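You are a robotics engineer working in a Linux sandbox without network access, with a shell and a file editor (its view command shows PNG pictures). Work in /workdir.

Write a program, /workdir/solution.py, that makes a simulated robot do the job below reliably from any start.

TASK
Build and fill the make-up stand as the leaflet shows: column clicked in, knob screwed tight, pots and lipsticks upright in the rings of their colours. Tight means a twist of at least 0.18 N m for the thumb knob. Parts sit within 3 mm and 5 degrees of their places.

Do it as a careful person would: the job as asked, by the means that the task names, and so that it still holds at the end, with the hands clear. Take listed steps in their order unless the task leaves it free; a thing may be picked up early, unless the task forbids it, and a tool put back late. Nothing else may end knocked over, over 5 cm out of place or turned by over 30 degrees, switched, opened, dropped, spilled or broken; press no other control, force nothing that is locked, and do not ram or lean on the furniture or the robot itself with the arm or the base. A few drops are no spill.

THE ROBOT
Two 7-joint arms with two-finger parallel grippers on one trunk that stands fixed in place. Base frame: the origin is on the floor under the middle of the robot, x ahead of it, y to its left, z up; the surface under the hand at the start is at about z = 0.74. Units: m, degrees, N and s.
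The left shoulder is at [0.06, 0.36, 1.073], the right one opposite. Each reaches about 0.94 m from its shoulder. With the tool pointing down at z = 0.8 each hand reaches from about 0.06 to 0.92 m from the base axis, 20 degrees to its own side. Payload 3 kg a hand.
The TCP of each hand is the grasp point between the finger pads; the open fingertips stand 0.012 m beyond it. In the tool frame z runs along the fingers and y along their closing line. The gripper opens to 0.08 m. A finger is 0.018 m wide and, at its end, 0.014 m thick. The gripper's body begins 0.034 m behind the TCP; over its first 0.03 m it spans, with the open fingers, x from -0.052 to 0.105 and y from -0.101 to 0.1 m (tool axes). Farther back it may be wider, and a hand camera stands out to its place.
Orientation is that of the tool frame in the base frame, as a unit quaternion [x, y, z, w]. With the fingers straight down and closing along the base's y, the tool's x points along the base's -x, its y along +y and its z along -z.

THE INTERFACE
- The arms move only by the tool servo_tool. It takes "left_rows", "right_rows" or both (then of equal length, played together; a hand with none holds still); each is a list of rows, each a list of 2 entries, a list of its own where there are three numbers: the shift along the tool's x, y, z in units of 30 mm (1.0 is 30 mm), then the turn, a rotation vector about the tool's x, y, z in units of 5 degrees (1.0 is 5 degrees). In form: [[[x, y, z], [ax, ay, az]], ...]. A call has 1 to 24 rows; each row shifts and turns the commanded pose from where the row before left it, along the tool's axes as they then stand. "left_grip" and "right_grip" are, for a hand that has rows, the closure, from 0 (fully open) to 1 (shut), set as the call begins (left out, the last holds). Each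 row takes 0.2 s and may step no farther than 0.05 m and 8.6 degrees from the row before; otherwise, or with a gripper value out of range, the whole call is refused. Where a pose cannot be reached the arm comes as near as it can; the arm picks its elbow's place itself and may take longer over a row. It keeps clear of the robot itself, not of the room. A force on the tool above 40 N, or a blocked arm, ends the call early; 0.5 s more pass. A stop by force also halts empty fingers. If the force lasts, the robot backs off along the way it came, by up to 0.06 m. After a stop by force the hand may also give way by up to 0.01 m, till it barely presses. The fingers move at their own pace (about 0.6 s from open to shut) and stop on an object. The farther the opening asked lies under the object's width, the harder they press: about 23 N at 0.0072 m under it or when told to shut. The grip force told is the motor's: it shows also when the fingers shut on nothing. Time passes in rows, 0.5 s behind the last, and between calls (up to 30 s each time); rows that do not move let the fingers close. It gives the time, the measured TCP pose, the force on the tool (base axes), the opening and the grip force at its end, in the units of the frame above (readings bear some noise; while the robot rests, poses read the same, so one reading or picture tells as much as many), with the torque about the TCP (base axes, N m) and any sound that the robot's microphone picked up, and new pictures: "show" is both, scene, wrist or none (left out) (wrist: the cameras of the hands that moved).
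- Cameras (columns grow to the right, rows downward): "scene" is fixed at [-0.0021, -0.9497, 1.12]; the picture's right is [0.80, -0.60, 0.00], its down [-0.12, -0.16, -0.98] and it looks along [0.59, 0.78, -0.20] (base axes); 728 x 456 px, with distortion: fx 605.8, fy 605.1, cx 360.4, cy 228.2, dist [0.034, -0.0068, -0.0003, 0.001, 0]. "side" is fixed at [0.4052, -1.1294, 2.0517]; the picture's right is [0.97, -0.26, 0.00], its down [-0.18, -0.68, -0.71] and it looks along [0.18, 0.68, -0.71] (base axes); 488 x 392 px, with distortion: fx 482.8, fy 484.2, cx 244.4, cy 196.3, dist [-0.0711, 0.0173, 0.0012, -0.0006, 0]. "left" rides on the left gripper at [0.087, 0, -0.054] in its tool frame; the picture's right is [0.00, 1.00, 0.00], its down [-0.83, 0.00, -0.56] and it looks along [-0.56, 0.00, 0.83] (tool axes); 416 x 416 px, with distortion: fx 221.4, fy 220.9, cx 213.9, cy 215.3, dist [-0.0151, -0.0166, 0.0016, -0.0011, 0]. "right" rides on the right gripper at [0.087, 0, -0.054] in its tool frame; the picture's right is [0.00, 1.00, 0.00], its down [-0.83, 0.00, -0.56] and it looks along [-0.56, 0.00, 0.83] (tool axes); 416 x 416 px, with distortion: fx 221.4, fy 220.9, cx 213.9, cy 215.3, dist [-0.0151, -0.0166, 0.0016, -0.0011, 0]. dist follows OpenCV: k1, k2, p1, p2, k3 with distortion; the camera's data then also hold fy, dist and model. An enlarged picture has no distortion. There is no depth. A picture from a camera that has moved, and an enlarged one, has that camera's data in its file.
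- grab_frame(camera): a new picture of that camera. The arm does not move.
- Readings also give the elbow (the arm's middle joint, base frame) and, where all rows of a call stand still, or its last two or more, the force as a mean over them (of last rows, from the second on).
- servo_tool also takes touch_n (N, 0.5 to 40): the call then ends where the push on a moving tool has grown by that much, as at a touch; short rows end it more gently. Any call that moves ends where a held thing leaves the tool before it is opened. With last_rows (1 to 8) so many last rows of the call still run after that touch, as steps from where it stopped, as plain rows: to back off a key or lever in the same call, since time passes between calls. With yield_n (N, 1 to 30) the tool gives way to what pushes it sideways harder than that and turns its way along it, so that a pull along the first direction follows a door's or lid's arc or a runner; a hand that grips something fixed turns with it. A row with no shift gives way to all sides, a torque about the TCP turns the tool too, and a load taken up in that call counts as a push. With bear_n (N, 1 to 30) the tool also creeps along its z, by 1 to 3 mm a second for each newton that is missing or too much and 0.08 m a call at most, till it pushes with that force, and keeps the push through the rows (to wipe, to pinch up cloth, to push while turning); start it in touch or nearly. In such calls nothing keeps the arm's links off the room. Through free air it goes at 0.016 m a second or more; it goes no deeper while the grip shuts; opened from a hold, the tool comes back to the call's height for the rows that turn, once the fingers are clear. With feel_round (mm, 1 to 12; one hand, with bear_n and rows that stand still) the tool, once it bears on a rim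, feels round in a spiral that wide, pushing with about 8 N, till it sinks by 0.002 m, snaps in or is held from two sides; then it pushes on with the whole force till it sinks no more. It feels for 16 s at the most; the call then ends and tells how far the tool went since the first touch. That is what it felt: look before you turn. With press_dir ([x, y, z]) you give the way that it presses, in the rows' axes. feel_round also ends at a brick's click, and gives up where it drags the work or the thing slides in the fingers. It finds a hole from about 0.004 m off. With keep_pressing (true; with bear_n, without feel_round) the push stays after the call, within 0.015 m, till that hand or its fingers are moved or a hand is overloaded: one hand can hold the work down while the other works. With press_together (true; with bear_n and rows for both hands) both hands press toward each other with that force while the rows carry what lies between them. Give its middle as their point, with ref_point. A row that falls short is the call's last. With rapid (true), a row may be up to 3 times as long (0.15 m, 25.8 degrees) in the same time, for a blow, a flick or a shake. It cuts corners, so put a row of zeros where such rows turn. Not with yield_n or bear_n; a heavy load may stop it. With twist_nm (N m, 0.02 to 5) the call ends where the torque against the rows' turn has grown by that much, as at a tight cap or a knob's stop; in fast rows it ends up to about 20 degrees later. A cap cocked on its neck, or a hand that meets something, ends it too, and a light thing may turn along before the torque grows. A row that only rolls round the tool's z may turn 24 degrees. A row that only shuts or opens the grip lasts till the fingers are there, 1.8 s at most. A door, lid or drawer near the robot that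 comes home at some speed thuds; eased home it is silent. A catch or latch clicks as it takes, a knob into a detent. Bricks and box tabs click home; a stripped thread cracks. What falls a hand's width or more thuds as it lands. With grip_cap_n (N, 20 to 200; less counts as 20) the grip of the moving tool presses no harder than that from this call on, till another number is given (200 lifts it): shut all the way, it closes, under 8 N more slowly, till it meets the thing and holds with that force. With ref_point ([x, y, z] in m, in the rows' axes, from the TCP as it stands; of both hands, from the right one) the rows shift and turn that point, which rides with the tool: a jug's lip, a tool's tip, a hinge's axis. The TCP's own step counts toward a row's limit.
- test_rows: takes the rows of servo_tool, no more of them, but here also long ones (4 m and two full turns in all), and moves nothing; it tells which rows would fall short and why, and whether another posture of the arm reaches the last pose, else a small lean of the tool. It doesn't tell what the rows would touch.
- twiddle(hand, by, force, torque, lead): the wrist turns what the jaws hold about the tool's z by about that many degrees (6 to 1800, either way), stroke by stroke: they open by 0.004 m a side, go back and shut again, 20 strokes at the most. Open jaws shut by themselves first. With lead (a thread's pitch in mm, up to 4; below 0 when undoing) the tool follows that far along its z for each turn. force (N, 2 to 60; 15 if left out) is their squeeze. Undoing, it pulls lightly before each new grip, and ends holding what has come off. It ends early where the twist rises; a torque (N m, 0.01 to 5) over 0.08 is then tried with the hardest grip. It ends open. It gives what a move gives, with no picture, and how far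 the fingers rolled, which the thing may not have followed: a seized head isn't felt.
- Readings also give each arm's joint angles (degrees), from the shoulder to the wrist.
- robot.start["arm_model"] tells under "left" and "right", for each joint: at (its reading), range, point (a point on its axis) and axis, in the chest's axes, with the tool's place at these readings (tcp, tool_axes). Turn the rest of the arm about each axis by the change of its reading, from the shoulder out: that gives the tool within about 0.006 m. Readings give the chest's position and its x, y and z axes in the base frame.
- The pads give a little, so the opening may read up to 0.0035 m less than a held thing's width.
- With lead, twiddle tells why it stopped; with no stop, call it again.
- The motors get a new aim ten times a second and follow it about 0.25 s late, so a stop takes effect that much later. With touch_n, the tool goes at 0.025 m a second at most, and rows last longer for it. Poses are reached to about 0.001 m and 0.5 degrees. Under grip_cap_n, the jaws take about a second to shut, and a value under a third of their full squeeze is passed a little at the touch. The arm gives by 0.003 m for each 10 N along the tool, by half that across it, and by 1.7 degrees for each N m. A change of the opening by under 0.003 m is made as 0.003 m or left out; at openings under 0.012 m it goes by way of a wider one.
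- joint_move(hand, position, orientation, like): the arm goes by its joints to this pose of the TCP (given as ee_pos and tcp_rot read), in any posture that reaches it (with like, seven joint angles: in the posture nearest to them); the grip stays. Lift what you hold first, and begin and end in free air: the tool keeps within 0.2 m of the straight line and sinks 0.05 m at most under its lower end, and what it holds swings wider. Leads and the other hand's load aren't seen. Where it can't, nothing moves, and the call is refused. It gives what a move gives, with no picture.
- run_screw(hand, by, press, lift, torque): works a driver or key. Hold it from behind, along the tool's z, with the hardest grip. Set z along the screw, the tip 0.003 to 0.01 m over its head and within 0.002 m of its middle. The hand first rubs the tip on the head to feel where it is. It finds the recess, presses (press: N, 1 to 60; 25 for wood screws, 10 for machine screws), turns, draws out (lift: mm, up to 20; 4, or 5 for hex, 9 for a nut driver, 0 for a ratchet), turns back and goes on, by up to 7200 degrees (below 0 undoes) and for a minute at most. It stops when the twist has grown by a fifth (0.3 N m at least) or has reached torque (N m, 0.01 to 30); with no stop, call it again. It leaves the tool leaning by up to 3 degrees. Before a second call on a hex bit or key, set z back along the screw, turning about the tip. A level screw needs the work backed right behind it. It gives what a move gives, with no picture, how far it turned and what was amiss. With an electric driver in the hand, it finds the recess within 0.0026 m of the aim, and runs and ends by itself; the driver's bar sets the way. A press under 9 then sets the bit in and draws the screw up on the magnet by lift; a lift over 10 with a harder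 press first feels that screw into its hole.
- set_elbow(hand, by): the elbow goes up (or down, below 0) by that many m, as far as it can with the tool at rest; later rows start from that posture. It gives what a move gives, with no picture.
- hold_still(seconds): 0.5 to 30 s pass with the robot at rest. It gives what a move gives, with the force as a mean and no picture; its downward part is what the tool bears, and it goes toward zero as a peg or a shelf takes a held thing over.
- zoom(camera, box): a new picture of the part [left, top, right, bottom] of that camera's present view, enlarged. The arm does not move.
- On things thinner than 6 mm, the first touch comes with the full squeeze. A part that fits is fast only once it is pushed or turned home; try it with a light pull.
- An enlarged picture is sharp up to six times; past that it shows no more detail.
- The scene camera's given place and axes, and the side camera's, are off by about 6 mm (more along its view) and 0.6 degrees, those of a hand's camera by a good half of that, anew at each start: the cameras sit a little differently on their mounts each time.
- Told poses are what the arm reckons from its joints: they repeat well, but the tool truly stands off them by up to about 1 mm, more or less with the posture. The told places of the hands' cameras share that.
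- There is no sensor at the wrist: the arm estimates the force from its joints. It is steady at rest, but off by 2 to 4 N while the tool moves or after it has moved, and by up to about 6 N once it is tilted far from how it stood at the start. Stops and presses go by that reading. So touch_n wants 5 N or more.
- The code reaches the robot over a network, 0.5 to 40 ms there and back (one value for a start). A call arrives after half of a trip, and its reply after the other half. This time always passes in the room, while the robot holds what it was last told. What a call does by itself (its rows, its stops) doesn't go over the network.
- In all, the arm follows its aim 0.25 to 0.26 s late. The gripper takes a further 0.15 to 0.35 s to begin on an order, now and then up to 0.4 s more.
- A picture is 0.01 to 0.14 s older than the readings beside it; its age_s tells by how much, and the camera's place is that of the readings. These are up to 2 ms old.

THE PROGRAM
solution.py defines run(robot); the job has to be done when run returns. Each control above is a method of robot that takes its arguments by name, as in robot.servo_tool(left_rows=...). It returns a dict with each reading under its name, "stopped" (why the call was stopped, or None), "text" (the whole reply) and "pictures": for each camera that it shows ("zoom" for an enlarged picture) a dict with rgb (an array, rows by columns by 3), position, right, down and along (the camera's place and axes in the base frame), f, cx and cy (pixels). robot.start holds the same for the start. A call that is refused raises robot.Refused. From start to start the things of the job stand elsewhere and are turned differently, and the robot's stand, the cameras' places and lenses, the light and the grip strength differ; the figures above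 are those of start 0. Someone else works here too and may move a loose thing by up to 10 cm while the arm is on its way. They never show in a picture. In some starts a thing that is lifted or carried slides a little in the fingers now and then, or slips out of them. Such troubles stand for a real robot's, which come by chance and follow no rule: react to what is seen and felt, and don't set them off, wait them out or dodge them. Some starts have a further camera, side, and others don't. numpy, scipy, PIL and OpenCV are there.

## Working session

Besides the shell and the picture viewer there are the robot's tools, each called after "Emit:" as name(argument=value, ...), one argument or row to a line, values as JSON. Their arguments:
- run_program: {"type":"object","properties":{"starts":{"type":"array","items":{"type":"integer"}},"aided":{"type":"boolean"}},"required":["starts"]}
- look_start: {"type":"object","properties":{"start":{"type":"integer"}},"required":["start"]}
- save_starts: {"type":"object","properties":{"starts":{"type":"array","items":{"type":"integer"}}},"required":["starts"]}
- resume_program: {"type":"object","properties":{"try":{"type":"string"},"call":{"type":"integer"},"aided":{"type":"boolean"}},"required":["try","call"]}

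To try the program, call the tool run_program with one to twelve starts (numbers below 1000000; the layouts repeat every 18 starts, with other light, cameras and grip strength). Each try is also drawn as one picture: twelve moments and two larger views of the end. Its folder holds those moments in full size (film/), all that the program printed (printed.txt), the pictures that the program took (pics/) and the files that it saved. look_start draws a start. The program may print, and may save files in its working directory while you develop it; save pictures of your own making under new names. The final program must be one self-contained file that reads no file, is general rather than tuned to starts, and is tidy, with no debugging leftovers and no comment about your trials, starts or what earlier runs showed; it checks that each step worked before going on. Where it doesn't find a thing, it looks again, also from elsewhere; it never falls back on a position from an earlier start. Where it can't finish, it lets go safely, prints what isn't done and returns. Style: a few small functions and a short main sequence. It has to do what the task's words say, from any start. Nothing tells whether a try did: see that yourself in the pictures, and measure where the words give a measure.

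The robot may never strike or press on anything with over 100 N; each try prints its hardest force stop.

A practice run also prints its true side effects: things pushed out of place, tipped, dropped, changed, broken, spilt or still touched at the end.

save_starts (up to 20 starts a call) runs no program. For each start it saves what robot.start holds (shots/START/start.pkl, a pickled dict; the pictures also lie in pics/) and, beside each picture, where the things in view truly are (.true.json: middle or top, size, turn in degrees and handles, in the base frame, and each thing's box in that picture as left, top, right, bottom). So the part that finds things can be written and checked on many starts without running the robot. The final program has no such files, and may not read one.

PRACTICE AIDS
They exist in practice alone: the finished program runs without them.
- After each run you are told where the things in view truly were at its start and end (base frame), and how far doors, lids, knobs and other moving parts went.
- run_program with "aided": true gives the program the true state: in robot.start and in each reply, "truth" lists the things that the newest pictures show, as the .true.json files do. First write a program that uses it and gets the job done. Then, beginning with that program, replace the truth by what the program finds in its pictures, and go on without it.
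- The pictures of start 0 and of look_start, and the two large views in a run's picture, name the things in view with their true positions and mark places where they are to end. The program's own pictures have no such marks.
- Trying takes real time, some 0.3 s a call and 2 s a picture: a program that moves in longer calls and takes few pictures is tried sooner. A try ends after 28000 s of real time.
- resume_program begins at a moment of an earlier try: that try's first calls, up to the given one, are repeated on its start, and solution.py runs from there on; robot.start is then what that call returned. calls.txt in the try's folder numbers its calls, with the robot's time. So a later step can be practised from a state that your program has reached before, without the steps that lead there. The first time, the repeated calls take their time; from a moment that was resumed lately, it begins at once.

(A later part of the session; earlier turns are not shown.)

```bash
cd /workdir && cat src/c_vision.py
```

```text
# ---------------------------------------------------------------- seeing

ANY = (-999, 999)
COLOURS = {                                        # ranges of hue, saturation and brightness
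    'green': ((85, 170), (0.30, 2), (0.08, 9)), 'pink': ((322, 368), (0.22, 0.66), (0.2, 9)),
    'red': ((345, 372), (0.68, 2), (0.1, 9)), 'orange': ((13, 30), (0.74, 2), (0.15, 9)),
    'purple': ((262, 335), (0.35, 2), (0.04, 0.7)), 'brass': ((34, 75), (0.70, 2), (0.06, 9)),
    'wood': ((25, 46), (0.33, 0.74), (0.2, 9)), 'tray': ((80, 190), (0.09, 0.4), (0.1, 0.6)),
    'white': (ANY, (-1, 0.27), (0.52, 9)), 'shade': ((-60, 65), (-1, 0.38), (0.15, 9)),
    'dark': (ANY, ANY, (-1, 0.42)), 'black': (ANY, ANY, (-1, 0.22))}


def sample(image, uv):
    uv = uv.astype(np.float32)
    return cv2.remap(image, uv[..., 0], uv[..., 1], cv2.INTER_LINEAR, borderMode=cv2.BORDER_REPLICATE)


class View:
    """An undistorted picture with its camera's pose and the things known to stand in the way."""

    def __init__(self, picture, camera, gain, screens=()):
        self.rgb = cv2.GaussianBlur(picture['rgb'] * np.float32(gain / 255), (0, 0), 0.6)
        self.hsv = cv2.split(cv2.cvtColor(self.rgb, cv2.COLOR_RGB2HSV))
        self.f, self.middle = picture['f'], np.array([picture['cx'], picture['cy']])
        self.camera, self.screens, self.maps = camera, list(screens), {}

    def colour(self, name):
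        """How well each pixel suits a colour, from 0 to 1."""
        if name == 'edge' and name not in self.maps:
            change = cv2.morphologyEx(self.rgb, cv2.MORPH_GRADIENT, np.ones((5, 5))).max(2)
            self.maps[name] = np.clip(change / (self.hsv[2] + 0.2) * 5 - 0.4, 0, 1)
        if name == 'plastic' and name not in self.maps:
            self.maps[name] = np.maximum(self.colour('white'), self.colour('shade'))
        if name not in self.maps:
            mid = np.mean(COLOURS[name][0])
            values = (self.hsv[0] - mid + 180) % 360 - 180 + mid, self.hsv[1], self.hsv[2]
            self.maps[name] = np.prod([np.clip(np.minimum(v - low, high - v) / soft + 0.5, 0, 1) for v, (low, high), soft
                                       in zip(values, COLOURS[name], (5, 0.1, 0.1))], axis=0, dtype=np.float32)
        return self.maps[name]

    def balance(self):
        """The gains that make the white things neutral and give the table its usual brightness."""
        bright = np.median(self.hsv[2][self.colour('wood') > 0.5])
        white = np.median(self.rgb[(self.hsv[1] < 0.27) & (self.hsv[2] > bright)], axis=0)
        gains = (white[0] / white) ** 0.7
        return gains * 0.64 / bright if np.isfinite(gains).all() else 1.0

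    def project(self, points):
        local = apply(inv(self.camera), points)
        depth = np.maximum(local[..., 2], 1e-3)
        return local[..., :2] / depth[..., None] * self.f + self.middle, depth

    def shows(self, uv):
        return ((uv > 3) & (uv < np.array(self.rgb.shape[1::-1]) - 4)).all(-1)

    def outline(self, thing, solid, others):
        """Visible points of a solid's outline, with their outward normals in the picture."""
        corners = apply(thing.pose, solid.corners)
        uv = self.project(corners)[0]
        if len(corners) == 2:
            a, b = np.array([0]), np.array([1])
        else:
            a = cv2.convexHull(uv.astype(np.float32), returnPoints=False)[:, 0]
            b = np.roll(a, -1)
        sides = uv[b] - uv[a]
        length = norm(sides, axis=1) + 1e-9
        ends = np.cumsum(length)
        along = np.arange(1, ends[-1], max(3, ends[-1] / 150))
        k = np.searchsorted(ends, along)
        share = ((ends[k] - along) / length[k])[:, None]
        points = corners[a[k]] * share + corners[b[k]] * (1 - share)
        seen = self.shows(self.project(points)[0])
        for other in others + self.screens if seen.any() else []:
            back = inv(other.pose)
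            eye, local = apply(back, self.camera[:3, 3]), apply(back, points)
            for s in other.kind.solids:
                if s.planes is not None and not (s is solid and other is thing):
                    seen &= ~s.blocks(eye, local)
        return points[seen], (sides[k][:, ::-1] * [1, -1] / length[k, None])[seen]

    def edges(self, uv, normals, colour, reach):
        """Pixels along each normal to the edge at which the colour ends, and that edge's strength."""
        steps = np.arange(-reach - 2, reach + 2.1, 0.5)
        line = uv[:, None] + steps[:, None] * normals[:, None]
        across = (normals[:, ::-1] * [1, -1])[:, None]
        rgb, own = (sum(sample(image, line + k * across) for k in (-1, 0, 1)) / 3
                    for image in (self.rgb, self.colour(colour)))
        change = norm(rgb[:, 6:-2] - rgb[:, 2:-6], axis=2) / (norm(rgb[:, 4:-4], axis=2) + 0.2)
        inner, outer = own[:, :-8], own[:, 8:]
        gate = 0.04 + 0.16 * inner + 0.8 * np.maximum(inner - outer, 0)
        strength = np.minimum(change, 0.3 + 0.1 * change) * gate
        rows, best = np.arange(len(uv)), strength.argmax(1)
        window = np.clip(best[:, None] + np.arange(-2, 3), 1, change.shape[1] - 2)
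        peak = window[rows, change[rows[:, None], window].argmax(1)]
        before, top, after = (change[rows, peak + k] for k in (-1, 0, 1))
        fine = np.clip(0.5 * (before - after) / np.minimum(before - 2 * top + after, -1e-6), -1, 1)
        return steps[peak + 4] + 0.5 * fine, strength[rows, best]


def fit(group, views, shift, turn, others=(), search=6 * MM, frame=None):
    """Moves a group of things as one until their outlines lie on the edges in the views.

    shift (mm) and turn (degrees) say how far they may be off along and about the frame's axes.
    Returns the share of the visible outline that then has an edge.
    """
    frame = pose(group[0].corners().mean(0)) if frame is None else frame
    spread = np.r_[np.broadcast_to(shift, 3) * MM, np.radians(np.broadcast_to(turn, 3))]
    others = group + [o for o in others if o not in group and norm(o.pose[:2, 3] - frame[:2, 3]) < 0.15]
    prior, moved, match = np.diag(1 / np.maximum(spread, 1e-7) ** 2), np.zeros(6), 0.0
    for scale in (1, 1, 1, 0.5, 0.5, 0.25, 0.25, 0.1, 0.1, 0.1):
        H, g, hits = prior.copy(), -prior @ moved, []
        for view, (thing, solid) in product(views, [(t, s) for t in group for s in t.kind.solids if s.colour]):
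            points, normals = view.outline(thing, solid, others)
            if not len(points):
                continue
            uv, depth = view.project(points)
            pixel = depth.mean() / view.f
            reach = np.ceil(max(search * scale / pixel, 2.5))
            offset, strength = view.edges(uv, normals, solid.colour, reach)
            slope = np.c_[normals * view.f, -((uv - view.middle) * normals).sum(1)] / depth[:, None]
            slope = slope @ view.camera[:3, :3].T @ frame[:3, :3]
            J = np.c_[slope, np.cross(apply(inv(frame), points), slope)]
            noise = max(reach / 4, 0.6)
            weight = np.clip(strength / 0.1, 0, 1) / (noise ** 2 + offset ** 2) / (4 + (0.3 * MM / pixel) ** 2)
            H += J.T @ (J * weight[:, None])
            g += J.T @ (weight * offset)
            hits.append(np.clip(strength / 0.05, 0, 1) * (abs(offset) < max(1.8, 0.5 * MM / pixel)))
        if not hits:
            return 0.0
        step = np.linalg.solve(H, g)
        moved += step
        for thing in group:
            thing.pose = frame @ pose(step[:3], *np.degrees(step[:2:-1])) @ inv(frame) @ thing.pose
        match = np.concatenate(hits).mean()
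    return match


def identify(thing, views, others, search=6 * MM):
    """Fits a resting thing, also in the poses that look much the same, and keeps the best."""
    turn = (0, 0, 6 if thing.kind.symmetry or abs(thing.pose[2, 2]) < 0.5 else 0)
    trials = [Thing(thing.kind, T) for T in thing.pose @ np.array([pose()] + thing.kind.twins)
              if abs(T[2, :3]).max() > 0.99 and T[2, 2] > -0.5]
    matches = [fit([trial], views, (4, 4, 1), turn, [o for o in others if o is not thing], search) for trial in trials]
    thing.pose = trials[np.argmax(matches)].pose
    return max(matches)


class Survey:
    """The table seen from above, merged from several views into maps of colour at any height."""
    CELL, PAD = 2 * MM, 125
    GRID = np.stack(np.meshgrid(np.arange(0.46, 1.08, CELL), np.arange(-0.58, 0.82, CELL), indexing='ij'), -1)

    def __init__(self, views):
        self.views, self.layers, self.open = views, {}, []
        for view in views:
            mask = np.zeros(view.rgb.shape[:2], np.float32)
            mask[2:-2, 2:-2] = 1
            for screen in view.screens:
                for solid in screen.kind.solids:
                    uv = view.project(apply(screen.pose, solid.corners))[0]
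                    cv2.fillConvexPoly(mask, cv2.convexHull(uv.astype(np.int32)), 0)
            self.open.append(mask)
        wood = (self.average(pose((0, 0, TABLE)), np.zeros((1, 3)), 'wood') > 0.5).astype(np.uint8)
        patches = cv2.findContours(cv2.morphologyEx(wood, cv2.MORPH_OPEN, np.ones((4, 4))),
                                   cv2.RETR_EXTERNAL, cv2.CHAIN_APPROX_SIMPLE)[0]
        self.table = cv2.fillConvexPoly(wood * 0, cv2.convexHull(max(patches, key=cv2.contourArea)), 1)

    def layer(self, colour, z):
        """For each cell, how well the views agree that this colour is there at this height."""
        key = colour, round(z / (3 * MM))
        if key not in self.layers:
            cells = np.array([[0, self.CELL, self.GRID[0, 0, 0]], [self.CELL, 0, self.GRID[0, 0, 1]],
                              [0, 0, key[1] * 3 * MM], [0, 0, 1]])
            total, count = 0, 0.2
            for view, mask in zip(self.views, self.open):
                K = np.array([[view.f, 0, view.middle[0]], [0, view.f, view.middle[1]], [0, 0, 1]])
                warped = cv2.warpPerspective(np.dstack([view.colour(colour) * mask, mask]), K @ inv(view.camera)[:3] @ cells,
                                             self.GRID.shape[1::-1], flags=cv2.INTER_LINEAR | cv2.WARP_INVERSE_MAP)
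                total, count = total + warped[..., 0], count + warped[..., 1]
            self.layers[key] = np.pad(total / count, self.PAD)
        return self.layers[key]

    def average(self, T, points, colour):
        rows, columns = self.GRID.shape[:2]
        total = np.zeros((rows, columns), np.float32)
        for x, y, z in apply(T, points):
            i, j = self.PAD + round(x / self.CELL), self.PAD + round(y / self.CELL)
            total += self.layer(colour, z)[i:i + rows, j:j + columns]
        return total / len(points)

    def score(self, kind, T):
        core = np.prod([self.average(T, *marks) + 0.02 for marks in kind.core], axis=0) ** (1 / len(kind.core))
        return core * (1 - np.max([self.average(T, *marks) for marks in kind.halo], axis=0)) * self.table

    def guesses(self, kind, count):
        """The likeliest poses of a kind of part, for each way that it can rest."""
        found = []
        for rest in kind.rests:
            yaws = range(-90, 90, 6) if kind.symmetry or abs(rest[2, 2]) < 0.5 else [0]
            poses = [pose((0, 0, (TABLE + TRAY) / 2), yaw) @ rest for yaw in yaws]
            scores = np.array([self.score(kind, T) for T in poses])
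            best = scores.max(0)
            for _ in range(count):
                i, j = np.unravel_index(best.argmax(), best.shape)
                found.append((best[i, j], pose((*self.GRID[i, j], 0)) @ poses[scores[:, i, j].argmax()]))
                best[norm(self.GRID - self.GRID[i, j], axis=-1) < 0.015] = -1
        return sorted(found, key=lambda guess: -guess[0])
```

```bash
cd /workdir && cat src/d_hand.py
```

```text
# ---------------------------------------------------------------- the hands

DOWN = pose(pitch=180)
MOUNT = pose((0.087, 0, -0.0535), pitch=-34.2) @ pose(yaw=90)
HOVER, TRAVEL, WRIST_REACH = 0.08, 1.0, 0.7165


def hand_boxes(width):
    """The hand's bulk as ranges of x, y and z in mm. Each box has a twin at negative y."""
    y = width / MM / 2
    return np.array([[(-9, 9), (y, y + 14), (-8, 12)], [(-10, 10), (y + 6, y + 21), (-16, -8)],
                     [(-11, 11), (y + 6, y + 27), (-35, -16)], [(-21, 21), (0, 102), (-104, -35)],
                     [(-52, -21), (0, 18), (-82, -39)], [(70, 105), (0, 14), (-82, -45)],
                     [(21, 70), (0, 6), (-104, -74)], [(-48, 48), (0, 80), (-260, -104)]])


def pad_edges(width):
    edges = np.array([[(8.5, 10.3, 7.5), (8.5, 10.3, -4.7)], [(7.5, 8.85, -5.7), (-7.5, 8.85, -5.7)],
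                      [(7.5, 3.8, 11), (7.5, 8.8, 11)], [(-8.5, 7.8, -5.7), (-8.5, 2.8, -5.7)]]) * MM
    edges[..., 1] += width / 2
    return Kind('pads', [Solid(e, 'black', False) for e in [*edges, *(edges * [1, -1, 1])[:, ::-1]]], 0)


def unit(v):
    return v / (norm(v, axis=-1, keepdims=True) + 1e-12)


def wrapped(angle, middle=0):
    return (angle - middle + 180) % 360 - 180 + middle


def steps_between(start, end, step, turn):
    """Poses along the straight line and the shortest turn."""
    rotation, shift = turn_of(inv(start) @ end), end[:3, 3] - start[:3, 3]
    count = int(max(norm(shift) / step, norm(rotation) / turn)) + 1
    poses = []
    for share in np.arange(1, count + 1) / count:
        T = pose(start[:3, 3] + share * shift)
        T[:3, :3] = start[:3, :3] @ Rotation.from_rotvec(share * rotation, degrees=True).as_matrix()
        poses.append(T)
    return poses


class Hand:
    def __init__(self, robot, side):
        self.robot, self.side, self.sign = robot, side, 1 if side == 'left' else -1
        self.shoulder = np.array([0.06, 0.36 * self.sign, 1.073])
        self.mount, self.gain, self.sounds = MOUNT, 1.0, ''
        self.load, self.hold = None, None          # what it holds, and the tool's pose in that
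        self.origin, self.held_width = None, 0     # the tool's pose and opening when it took hold
        self.read(robot.start)

    def read(self, reply):
        self.pose = pose(reply[self.side + '_ee_pos'])
        self.pose[:3, :3] = Rotation.from_quat(reply[self.side + '_tcp_rot']).as_matrix()
        self.width, self.roll = reply[self.side + '_grip_width'], reply[self.side + '_joint angles'][6]
        self.force, self.twist = np.array(reply[self.side + '_force']), reply[self.side + '_wrist_torque'][2]
        if self.load:
            self.load.pose = self.pose @ inv(self.hold)
        return reply

    def posture(self, tools):
        """For tool poses, with the elbow up: shoulder to wrist distance, wrist bend, last joint's angle."""
        x, z = tools[..., :3, 0], tools[..., :3, 2]
        flange = tools[..., :3, 3] - 0.207 * z - self.shoulder
        forearm = flange * [1, 1, 0]
        for _ in range(4):
            offset = unit(forearm - (forearm * z).sum(-1, keepdims=True) * z)
            wrist = flange - 0.088 * offset
            reach = norm(wrist, axis=-1)
            slope = (np.arcsin(wrist[..., 2] / reach) - np.radians(12.1)
                     - np.arccos(np.minimum((reach ** 2 + 0.0476) / (0.7856 * reach), 1)))[..., None]
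            forearm = unit(wrist * [1, 1, 0]) * np.cos(slope) + np.sin(slope) * [0, 0, 1]
        roll = np.degrees(np.arctan2((np.cross(offset, x) * z).sum(-1), -(offset * x).sum(-1)))
        return reach, np.degrees(np.arccos((forearm * z).sum(-1).clip(-1, 1))), wrapped(self.sign * roll, -45)

    def strain(self, tools):
        """How awkward tool poses are for this arm; infinite where it can't take them."""
        reach, bend, roll = self.posture(tools)
        cost = (np.maximum(reach - 0.69, 0) / 0.01) ** 2 + np.maximum(abs(roll + 45) - 120, 0) / 20
        return np.where((reach < WRIST_REACH) & (bend > 10) & (abs(roll + 45) < 155), cost, np.inf)

    def within_reach(self, tool):
        while self.posture(tool)[0] > WRIST_REACH:
            tool = pose(2 * MM * unit((self.shoulder - tool[:3, 3]) * [1, 1, 0])) @ tool
        return tool

    def rows(self, poses):
        steps = [inv(a) @ b for a, b in zip([self.pose] + poses, poses)]
        return [[(T[:3, 3] / 0.03).tolist(), (turn_of(T) / 5).tolist()] for T in steps]

    def follow(self, poses, **options):
        """Plays a list of close poses. Returns why it stopped early, or None."""
        rows = self.rows(poses)
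        for k in range(0, len(rows), 24):
            reply = self.read(self.robot.servo_tool(**{self.side + '_rows': rows[k:k + 24]}, **options))
            self.sounds += reply['text'] if self.load else ''
            if reply['stopped']:
                return reply['stopped']
        return None

    def move(self, goal, step=0.02, **options):
        return self.follow(steps_between(self.pose, goal, step, 5), **options)

    def settle(self, goal):
        """Goes to a near pose as exactly as the arm can."""
        for _ in range(3):
            if self.move(goal, 0.01):
                raise Trouble(f'the {self.side} hand met something')
            if norm(self.pose[:3, 3] - goal[:3, 3]) < 0.3 * MM:
                break

    def lower(self, goal, beyond=4 * MM, force=7):
        """Goes down to the goal and a little beyond, until it touches. Returns the height left."""
        if self.pose[2, 3] < goal[2, 3] + 6 * MM or not self.move(raised(goal, 5 * MM), 4 * MM, touch_n=force):
            self.move(raised(goal, -beyond), 1.2 * MM, touch_n=force)
        return self.pose[2, 3] - goal[2, 3]

    def sink(self, goal):
        """Lowers the held part into a hole, feeling round where it catches. Returns whether it is down."""
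        for _ in range(3):
            if self.lower(goal) < 2 * MM:
                return True
            self.check_load()
            self.follow([self.pose] * 2, bear_n=8, feel_round=4, press_dir=(-self.pose[2, :3]).tolist())
            goal = raised(self.pose, goal[2, 3] - self.pose[2, 3])
        return self.pose[2, 3] - goal[2, 3] < 2 * MM

    def click(self):
        for force in (15, 26):
            self.lower(self.pose, 12 * MM, force)
            if 'snap' in self.sounds:
                return
        raise Trouble('the column does not click in')

    def screw(self, height):
        """Runs the held knob down its thread, to that height of the tool, and makes sure it is tight."""
        self.load = None
        for _ in range(5):
            if self.read(self.robot.twiddle(hand=self.side, by=1080, force=20, torque=0.25, lead=1.25))['stopped']:
                break
        self.set_width(0)
        slack = self.twist
        for _ in range(20):
            self.follow([self.pose @ pose(yaw=2)] * 4)
            if self.twist - slack > 0.28 and self.pose[2, 3] < height + 2.5 * MM:
                return
        raise Trouble('the knob does not get tight')

    def check_load(self):
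        if self.load and self.width < self.held_width - 2 * MM:
            name, self.load = self.load.kind.name, None
            raise Trouble(f'the {name} has slipped out of the fingers')

    def release(self):
        self.load = None
        self.set_width(self.width + 12 * MM)
        self.lift()

    def let_go(self):
        """Puts back what the hand still holds, and withdraws it upward."""
        self.follow([self.pose])
        if self.load and self.width > self.held_width - 2 * MM:
            self.travel(raised(self.origin, 0.04))
            self.lower(self.origin)
        if self.pose[2, 3] < TRAVEL - 0.02:
            self.release()
        self.load = None

    def lift(self, by=HOVER):
        self.follow(steps_between(self.pose, raised(self.pose, by / 4), 5 * MM, 5)
                    + steps_between(raised(self.pose, by / 4), raised(self.pose, by), 0.015, 5))

    def set_width(self, width):
        self.follow([self.pose] * 3, **{self.side + '_grip': float(np.clip(1 - width / OPEN, 0, 1))})

    def route(self, goal, height):
        """Up, across with the fingers pointing down and the last joint inside its range, and down."""
        ends = []
        for T, roll in ((self.pose, self.roll), (goal, self.posture(goal)[2])):
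            high = raised(T, max(height - T[2, 3], 0))
            quaternion = Rotation.from_matrix((T @ DOWN)[:3, :3]).as_quat()
            bearing = heading(T[:3, 3] - self.shoulder)
            twist = wrapped(2 * np.degrees(np.arctan2(*quaternion[2:])) - bearing, self.sign * roll)
            ends.append((high, bearing + self.sign * np.clip(self.sign * twist, -195, 105)))
        (first, yaw0), (last, yaw1) = ends
        across = [pose(first[:3, 3] * (1 - s) + last[:3, 3] * s, yaw0 * (1 - s) + yaw1 * s) @ DOWN
                  for s in np.linspace(0, 1, 2 + int(abs(yaw1 - yaw0) / 80))]
        return [self.within_reach(T) for T in (first, *across, last)] + [goal]

    def travel(self, goal, height=TRAVEL):
        corners = [self.pose] + self.route(goal, height)
        stopped = self.follow([T for a, b in zip(corners, corners[1:]) if norm(a - b) > 0.002
                               for T in steps_between(a, b, 0.035, 8)] + [goal])
        self.check_load()
        if stopped or norm(self.pose[:3, 3] - goal[:3, 3]) > 0.015:
            raise Trouble(f'the {self.side} hand did not get there: {stopped}')

    def park(self):
        rest = pose((0.45, 0.5 * self.sign, 1.08)) @ DOWN
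        if norm(self.pose - rest) > 0.05:
            self.travel(rest)

    def zoom(self, points=None):
        """A picture that frames the points, or a wide one."""
        frame = [28, 0, 388, 360]
        if points is not None:
            local = apply(inv(self.pose @ self.mount), points)
            uv = (local[:, :2] / np.maximum(local[:, 2:], 0.02) * 221 + 211).clip(0, 416)
            half = np.clip(np.ptp(uv, axis=0).max() / 2 * 1.12 + 12, 35, 208)
            middle = ((uv.min(0) + uv.max(0)) / 2).clip(half, 416 - half)
            frame = [*(middle - half).tolist(), *(middle + half).tolist()]
        return self.robot.zoom(camera=self.side, box=frame)['pictures']['zoom']

    def look(self, points=None):
        bulk = [Solid(box(x, np.array(y) * side, z)) for x, y, z in hand_boxes(self.width)[:3] for side in (1, -1)]
        bulk.append(Solid(box((-21, 21), (-102, 102), (-50, -35))))
        return View(self.zoom(points), self.pose @ self.mount, self.gain, [Thing(Kind('hand', bulk, 0), self.pose)])

    def calibrate(self):
        """Finds how the camera truly sits on the hand, from the finger pads in its picture."""
        pads = Thing(pad_edges(self.width), pose())
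        views = [View(self.zoom(apply(self.pose, box((-12, 12), (34 * side, 58 * side), (-10, 14)))), MOUNT, 1.0)
                 for side in (1, -1)]
        fit([pads], views, 4, 0.05, search=7 * MM)
        if fit([pads], views, 4, 0.5, search=1 * MM, frame=MOUNT) > 0.7:
            self.mount = inv(pads.pose) @ MOUNT

    def survey(self):
        views = []
        self.set_width(OPEN)
        for x, y in ((0.66, 0.06), (0.72, 0.25), (0.68, 0.44)):
            self.travel(pose((x, y * self.sign + 0.06, 1.05)) @ DOWN)
            if not views:
                self.gain = self.gain * self.look().balance()
            views.append(self.look())
        self.park()
        return views
```

```bash
cd /workdir && cat src/e_scene.py src/f_job.py
```

```text
# ---------------------------------------------------------------- the scene and the planning of holds

@cache
def surface(kind):
    """Points all over a part, close enough that no piece of the hand slips between them."""
    points = []
    for solid in kind.solids:
        points.append(solid.corners[::1 + len(solid.corners) // 100])
        if solid.planes is not None:
            low, high = solid.corners.min(0), solid.corners.max(0)
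            grid = np.array(list(product(*(np.linspace(a, b, 2 * int((b - a) / (16 * MM)) + 3) for a, b in zip(low, high)))))
            points.append(grid[abs(solid.depth_outside(grid) + 3 * MM) < 3.1 * MM])
    return np.vstack(points)


def overlaps(thing, others):
    """Whether a thing would take up room that another one fills."""
    for other in [o for o in others if o.kind not in TRAYS]:
        points = apply(inv(other.pose) @ thing.pose, surface(thing.kind))
        depth = np.min([s.depth_outside(points) for s in other.kind.solids if s.planes is not None], axis=0)
        if (depth < 2 * MM).mean() > 0.06:
            return True
    return False


def clearance(tools, width, cloud):
    """For each tool pose, the hand's least distance from the table and a cloud of points."""
    boxes = (hand_boxes(width) * MM).astype(np.float32)
    middles, halves = boxes.mean(2), np.ptp(boxes, axis=2) / 2
    up = tools[:, 2, :3]
    lowest = tools[:, 2, 3, None] + np.c_[up[:, 0], -abs(up[:, 1]), up[:, 2]] @ middles.T - abs(up) @ halves.T
    gaps = lowest.min(1) - TABLE + 1 * MM
    for k in np.flatnonzero(gaps > 0):
        local = (cloud - tools[k, :3, 3].astype(np.float32)) @ tools[k, :3, :3].astype(np.float32)
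        local[:, 1] = abs(local[:, 1])
        local = local[(local[:, 2] < 0.025) & (local[:, 1] < 0.115) & (abs(local[:, 0] - 0.026) < 0.092)]
        if len(local):
            gaps[k] = min(gaps[k], norm(np.maximum(abs(local[:, None] - middles) - halves, 0), axis=2).min())
    return gaps


@cache
def grips_of(kind):
    """Those grips in which the open hand stays clear of the part itself."""
    aloft = pose((0, 0, 2))
    return [g for g in kind.grips if clearance((aloft @ g.approach)[None], g.opening, apply(aloft, surface(kind))) > 2 * MM]


def best_place(hand, places, hold, opening, cloud):
    """Of several poses of a part, the one that suits a hold best, and what that costs."""
    tools = places @ hold
    costs = hand.strain(tools)
    usable = np.isfinite(costs)
    if usable.any():
        gaps = clearance(tools[usable], opening, cloud)
        costs[usable] += np.where(gaps > 2.5 * MM, (np.maximum(12 * MM - gaps, 0) / (4 * MM)) ** 2, np.inf)
    return costs.min(), places[costs.argmin()]


@dataclass
class Plan:
    cost: float
    hand: Hand
    thing: Thing
    grip: Grip
    start: np.ndarray                              # the pose of the thing in which the grip is meant
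    goal: np.ndarray = None


class Scene:
    """What is where: the loose things, and the parts of the stand from the base on."""

    def __init__(self):
        self.loose, self.built, self.table = [], [], None

    def things(self, but=None):
        return [t for t in self.built + self.loose if t is not but]

    def cloud(self, but=None, near=None):
        points = np.vstack([apply(t.pose, surface(t.kind)) for t in self.things(but)]).astype(np.float32)
        return points if near is None else points[norm(points[:, :2] - near[:2, 3], axis=1) < 0.25]

    def floor(self, thing):
        """The height of the table or tray under a thing."""
        for other in self.loose:
            if other.kind in TRAYS and thing.kind not in TRAYS:
                inside = abs(apply(inv(other.pose), thing.corners().mean(0))) < other.kind.solids[0].corners.max(0)
                if inside[:2].all():
                    return TRAY
        return TABLE

    def find(self, survey, kind, count):
        """Adds up to so many loose things of a kind that the survey shows."""
        found = []
        for score, T in survey.guesses(kind, 4 * count + 2):
            thing = Thing(kind, T)
            thing.pose = raised(T, self.floor(thing) - (TABLE + TRAY) / 2)
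            if score > 0.1 and not overlaps(thing, self.things()):
                found.append((score * identify(thing, survey.views, self.things()) ** 0.5, thing))
        self.dbg = sorted([round(q, 2) for q, _ in found])[::-1]
        for quality, thing in sorted(found, key=lambda pair: -pair[0]):
            if quality > 0.12 and count and not overlaps(thing, self.things()):
                self.loose.append(thing)
                count -= 1

    def place(self, seat):
        return self.built[0].pose @ seat.pose

    def marks(self):
        """The parts by which the stand is measured."""
        return [t for t in self.built if t.kind is DECK] or [t for t in self.built if t.kind in (BASE, COLUMN)]

    def move_stand(self, change):
        for thing in self.built:
            thing.pose = change @ thing.pose

    def fit_stand(self, views, search=6 * MM):
        marks = [replace(t) for t in self.marks()]
        match = fit(marks, views, (4, 4, 1), (0, 0, 4), [t for t in self.things() if t not in self.marks()], search)
        self.move_stand(marks[0].pose @ inv(self.marks()[0].pose))
        return match

    def find_stand(self, survey):
        """Finds the stand where it was last seen, or else wherever the survey shows its base."""
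        if self.built and self.fit_stand(survey.views, 12 * MM) > 0.5:
            return
        self.built = self.built or [Thing(BASE, pose())]
        for _, T in survey.guesses(BASE, 3):
            like = min(raised(T, (TABLE - TRAY) / 2) @ np.array(BASE.turns()), key=lambda T: norm(T - self.built[0].pose))
            self.move_stand(like @ inv(self.built[0].pose))
            if self.fit_stand(survey.views, 10 * MM) > 0.4:
                return
        raise Trouble('the base is not to be seen')

    def room(self, but):
        """For each cell of the table, how far it is to the nearest thing or edge."""
        free = self.table.copy()
        for thing in self.things(but):
            cells = (thing.corners()[:, :2] - Survey.GRID[0, 0]) / Survey.CELL
            cv2.fillConvexPoly(free, cv2.convexHull(cells[:, ::-1].astype(np.int32)), 0)
        return cv2.distanceTransform(free, cv2.DIST_L2, 5) * Survey.CELL

    def pickups(self, hands, thing, rough=False):
        """The ways in which a hand can take a thing, cheapest first."""
        cloud, places = self.cloud(thing, thing.pose), thing.pose @ np.array(thing.kind.turns())
        plans = []
        for hand, grip in product(hands, [g for g in grips_of(thing.kind) if rough or not g.rough]):
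            cost, start = best_place(hand, places, grip.approach, grip.opening, cloud)
            if np.isfinite(cost):
                plans.append(Plan(cost + grip.cost, hand, thing, grip, start))
        return sorted(plans, key=lambda plan: plan.cost)

    def landing(self, plan, hold):
        """The cost of putting a thing at its goal with a hold, and the best of its like poses there."""
        places = plan.goal @ np.array(plan.thing.kind.turns())
        return best_place(plan.hand, places, hold, plan.grip.width + 12 * MM, self.cloud(plan.thing, plan.goal))

    def complete(self, pickups, goal):
        """The cheapest of the pickups with which the thing can also be put at the goal, or None."""
        best = None
        for plan in pickups:
            if best and plan.cost > best.cost:
                break
            plan = replace(plan, goal=goal)
            plan.cost += self.landing(plan, plan.grip.hold)[0]
            if plan.cost < (best.cost if best else np.inf):
                best = plan
        return best

    def staging(self, hands, thing, goal):
        """A plan that puts a thing down on the bare table, where it can be taken for the goal; or None."""
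        pickups, rest = self.pickups(hands, thing, rough=True), thing.kind.rests[0]
        size = np.ptp(thing.corners(), axis=0).max() / 2
        room = self.room(thing)[::12, ::12]
        spots, room = Survey.GRID[::12, ::12][room > size + 0.015], room[room > size + 0.015]
        away = np.min([abs(norm(spots - hand.shoulder[:2], axis=1) - 0.62) for hand in hands], axis=0)
        order = np.argsort(away + 0.2 * norm(spots - thing.pose[:2, 3], axis=1) - np.minimum(room, 0.09))
        plans, start = [], thing.pose
        for spot, yaw in product(spots[order[:40]] if pickups else [], range(0, 360, 30) if abs(rest[2, 2]) < 0.5 else [0]):
            thing.pose = there = pose((*spot, TABLE), yaw) @ rest
            onward = self.complete(self.pickups(hands, thing), goal)
            thing.pose = start
            for like in [there] + [there @ pose(yaw=90)] * (thing.kind is COLUMN) if onward else []:
                if plan := self.complete(pickups, like):
                    plans.append(replace(plan, cost=plan.cost + onward.cost))
            if len(plans) >= 6:
                break
        return min(plans, key=lambda plan: plan.cost, default=None)


# ---------------------------------------------------------------- the job

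SEEN = 0.3                                         # the least share of an outline that counts as seen


class Job:
    def __init__(self, robot):
        self.robot, self.scene = robot, Scene()
        self.hands = [Hand(robot, 'left'), Hand(robot, 'right')]
        self.open = [seat for stage in STAGES for seat in stage]
        for hand in self.hands:
            hand.calibrate()

    def use(self, hand):
        for other in self.hands:
            if other is not hand:
                other.park()
        return hand

    def survey(self):
        """Looks over the whole table and finds the stand and all that is not built in yet."""
        survey = Survey([view for hand in self.hands for view in self.use(hand).survey()])
        scene = self.scene
        scene.loose, scene.table = [], survey.table
        for kind in (*TRAYS, LEAFLET):
            scene.find(survey, kind, 1)
        scene.find_stand(survey)
        for kind in (DECK, COLUMN, KNOB, DIVIDER, *POTS.values(), *STICKS.values()):
            scene.find(survey, kind, sum(seat.kind is kind for seat in self.open))

    def measure(self, hand, thing):
        """Measures a resting thing from where the hand is."""
        turn = 4 if thing.kind.symmetry or abs(thing.pose[2, 2]) < 0.5 else 0
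        if fit([thing], [hand.look(thing.corners())], (4, 4, 1), (0, 0, turn), self.scene.things()) < SEEN:
            raise Trouble(f'the {thing.kind.name} is not where it was')

    def measure_stand(self, hand):
        view = hand.look(np.vstack([t.corners() for t in self.scene.marks()]))
        if self.scene.fit_stand([view]) < SEEN:
            raise Trouble('the stand is not where it was')
        return view

    def measure_load(self, hand, turns=(0,)):
        """Measures how the held part sits between the fingers, allowing for a slip."""
        load = hand.load
        hand.check_load()
        view, trials = hand.look(load.corners()), []
        for yaw, (slip, penalty) in product(turns, ((2, 0), (8, 0.04))):
            trial = Thing(load.kind, load.pose @ pose(yaw=yaw))
            match = fit([trial], [view], (slip, 0.3, slip), (0.5, slip, 0.5), self.scene.things(load), 2 * slip * MM, hand.pose)
            trials.append((match - penalty, trial.pose))
        match, T = max(trials, key=lambda trial: trial[0])
        if match < SEEN:
            raise Trouble(f'the {load.kind.name} has slipped in the fingers')
        load.pose, hand.hold = T, inv(T) @ hand.pose

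    def grasp(self, plan):
        hand, thing, grip = self.use(plan.hand), plan.thing, plan.grip
        turn = inv(thing.pose) @ plan.start
        hand.set_width(grip.opening)
        hand.travel(raised(plan.start @ grip.approach, HOVER))
        self.measure(hand, thing)
        tool = thing.pose @ turn @ grip.approach
        hand.move(raised(tool, HOVER * 0.75))
        if hand.lower(tool, 0) > 2.5 * MM:
            raise Trouble(f'something is in the way to the {thing.kind.name}')
        hand.set_width(0)
        if abs(hand.width - grip.width + 1 * MM) > 2.5 * MM:
            raise Trouble(f'the fingers missed the {thing.kind.name}')
        hand.load, hand.hold, hand.origin, hand.held_width = thing, grip.hold, hand.pose, hand.width

    def take(self, plan):
        """Picks a part up. Returns the turn, among its like poses, in which it can be put at its goal."""
        hand = plan.hand
        self.grasp(plan)
        hand.lift()
        self.measure_load(hand, (0, 90) if plan.thing.kind is COLUMN and not plan.grip.rough else (0,))
        cost, end = self.scene.landing(plan, hand.hold)
        if not np.isfinite(cost):
            raise Trouble(f'the {plan.thing.kind.name} sits badly in the hand')
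        return inv(plan.goal) @ end

    def draw_base(self):
        """Slides the empty base by its rim to where both hands can work on it."""
        scene, base = self.scene, self.scene.built[0]
        spots = Survey.GRID[scene.room(base) > BASE_RADIUS * MM + 0.012]
        if len(scene.built) > 1 or not len(spots):
            return
        far = np.max([norm(spots - hand.shoulder[:2], axis=1) for hand in self.hands], axis=0)
        yaw = heading(base.pose[:3, 0])
        goal = pose((*spots[far.argmin()], base.pose[2, 3]), yaw + np.clip(yaw % 90, 25, 65) - yaw % 90)
        cloud = scene.cloud(base)
        for plan in scene.pickups(self.hands, base) if norm(goal - base.pose) > 0.05 else []:
            hand, turn = plan.hand, inv(base.pose) @ plan.start
            if best_place(hand, (goal @ turn)[None], plan.grip.hold, plan.grip.opening, cloud)[0] < 6:
                self.grasp(plan)
                hand.hold = inv(base.pose) @ hand.pose
                stopped = hand.move(goal @ hand.hold, 6 * MM)
                hand.release()
                if stopped:
                    raise Trouble('the base did not slide')
                self.measure_stand(hand)
                return

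    def nudge(self, thing):
        """Draws one end of a lying part nearer, with the shut fingertips pressed on its top."""
        ends = apply(thing.pose, box([0], [0], (14, thing.kind.solids[0].corners[:, 2].max() / MM - 14)))
        hand, end = min(product(self.hands, ends), key=lambda pair: norm(pair[0].shoulder - pair[1]))
        bearing = heading(hand.shoulder - end)
        tool = pose((*end[:2], thing.corners()[:, 2].max() + 15 * MM), bearing) @ pose(pitch=220)
        if abs(thing.pose[2, 2]) > 0.5 or not np.isfinite(hand.strain(tool)):
            raise Trouble(f'the {thing.kind.name} is out of reach')
        self.use(hand).set_width(0)
        hand.travel(raised(tool, 0.05))
        before = thing.pose
        self.measure(hand, thing)
        hand.lower(pose(thing.pose[:3, 3] - before[:3, 3]) @ tool, 6 * MM, 9)
        hand.move(pose(polar(0.03, bearing, -1 * MM)) @ hand.pose, 3 * MM)
        hand.lift()
        hand.set_width(OPEN)
        self.survey()

    def restage(self, thing, seat):
        """Brings a part to a free spot from which it can be taken in the way its seat needs."""
        plan = self.scene.staging(self.hands, thing, self.scene.place(seat))
        if not plan:
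            return self.nudge(thing)
        hand = plan.hand
        turn = self.take(plan)
        hand.travel(raised(plan.goal @ turn @ hand.hold, 0.03))
        self.measure_load(hand)
        hand.lower(plan.goal @ turn @ hand.hold)
        hand.release()
        thing.pose = plan.goal @ turn

    def insert(self, plan, seat):
        """Takes a part and puts it in its seat, steering by the hand's camera and by touch."""
        turn, hand, scene = self.take(plan), plan.hand, self.scene

        def tool(height=0.0):
            return raised(scene.place(seat) @ turn, height) @ hand.hold

        for attempt in range(3):
            past = pose((-0.08 if seat.kind is DECK else 0, 0, 0))
            (hand.settle if attempt else hand.travel)(tool(seat.depth + 0.03) @ past)
            self.measure_stand(hand)
            hand.settle(tool(seat.depth + 8 * MM))
            self.measure_load(hand)
            if seat.kind is not DECK:
                self.measure_stand(hand)
            hand.settle(tool(seat.depth + 2 * MM))
            if hand.sink(tool(seat.play - 2 * MM)):
                break
            self.measure_load(hand)
            if hand.pose[2, 3] < tool(seat.play)[2, 3]:
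                break
            hand.lift(tool(seat.depth + 0.03)[2, 3] - hand.pose[2, 3])
        else:
            raise Trouble(f'the {seat.kind.name} does not go in')
        if seat.kind is COLUMN:
            hand.click()
        if seat.kind is KNOB:
            hand.screw(tool()[2, 3])
        hand.release()
        self.confirm(hand, plan.thing, seat)

    def confirm(self, hand, thing, seat):
        """Checks from above that a part sits in its seat, and counts it as built in."""
        scene = self.scene
        thing.pose = scene.place(seat)
        view = self.measure_stand(hand)
        thing.pose = scene.place(seat)
        match = fit([thing], [view], 2, 1, scene.things(), 5 * MM)
        if match < SEEN or norm(thing.pose[:3, 3] - scene.place(seat)[:3, 3]) > 4 * MM:
            raise Trouble(f'the {seat.kind.name} is not in its seat')
        thing.pose = scene.place(seat)
        scene.loose.remove(thing)
        scene.built.append(thing)
        self.open.remove(seat)

    def fill(self, stage):
        """Fits the parts of one step of the leaflet, the easiest first."""
        scene = self.scene
        for _ in range(3 * len(stage) + 3):
            seats = [seat for seat in stage if seat in self.open]
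            if not seats:
                return
            parts = [t for t in scene.loose if any(t.kind is seat.kind for seat in seats)]
            if not parts:
                raise Trouble(f'the {seats[0].kind.name} is not to be seen')
            plans = [(plan, seat) for thing in parts for pickups in [scene.pickups(self.hands, thing)]
                     for seat in seats if seat.kind is thing.kind
                     if (plan := scene.complete(pickups, scene.place(seat)))]
            if plans:
                self.insert(*min(plans, key=lambda pair: pair[0].cost))
            else:
                self.restage(parts[0], next(seat for seat in seats if seat.kind is parts[0].kind))
        raise Trouble(f'the {seats[0].kind.name} cannot be taken as its seat needs')


def run(robot):
    job = Job(robot)
    for _ in range(4):
        try:
            job.survey()
            job.draw_base()
            for stage in STAGES:
                job.fill(stage)
            break
        except Trouble as trouble:
            print(f'Looking again: {trouble}.')
            for hand in job.hands:
                hand.let_go()
    for hand in job.hands:
        hand.park()
    print('Not done: ' + ', '.join(seat.kind.name for seat in job.open) if job.open else 'The stand is built and filled.')
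```

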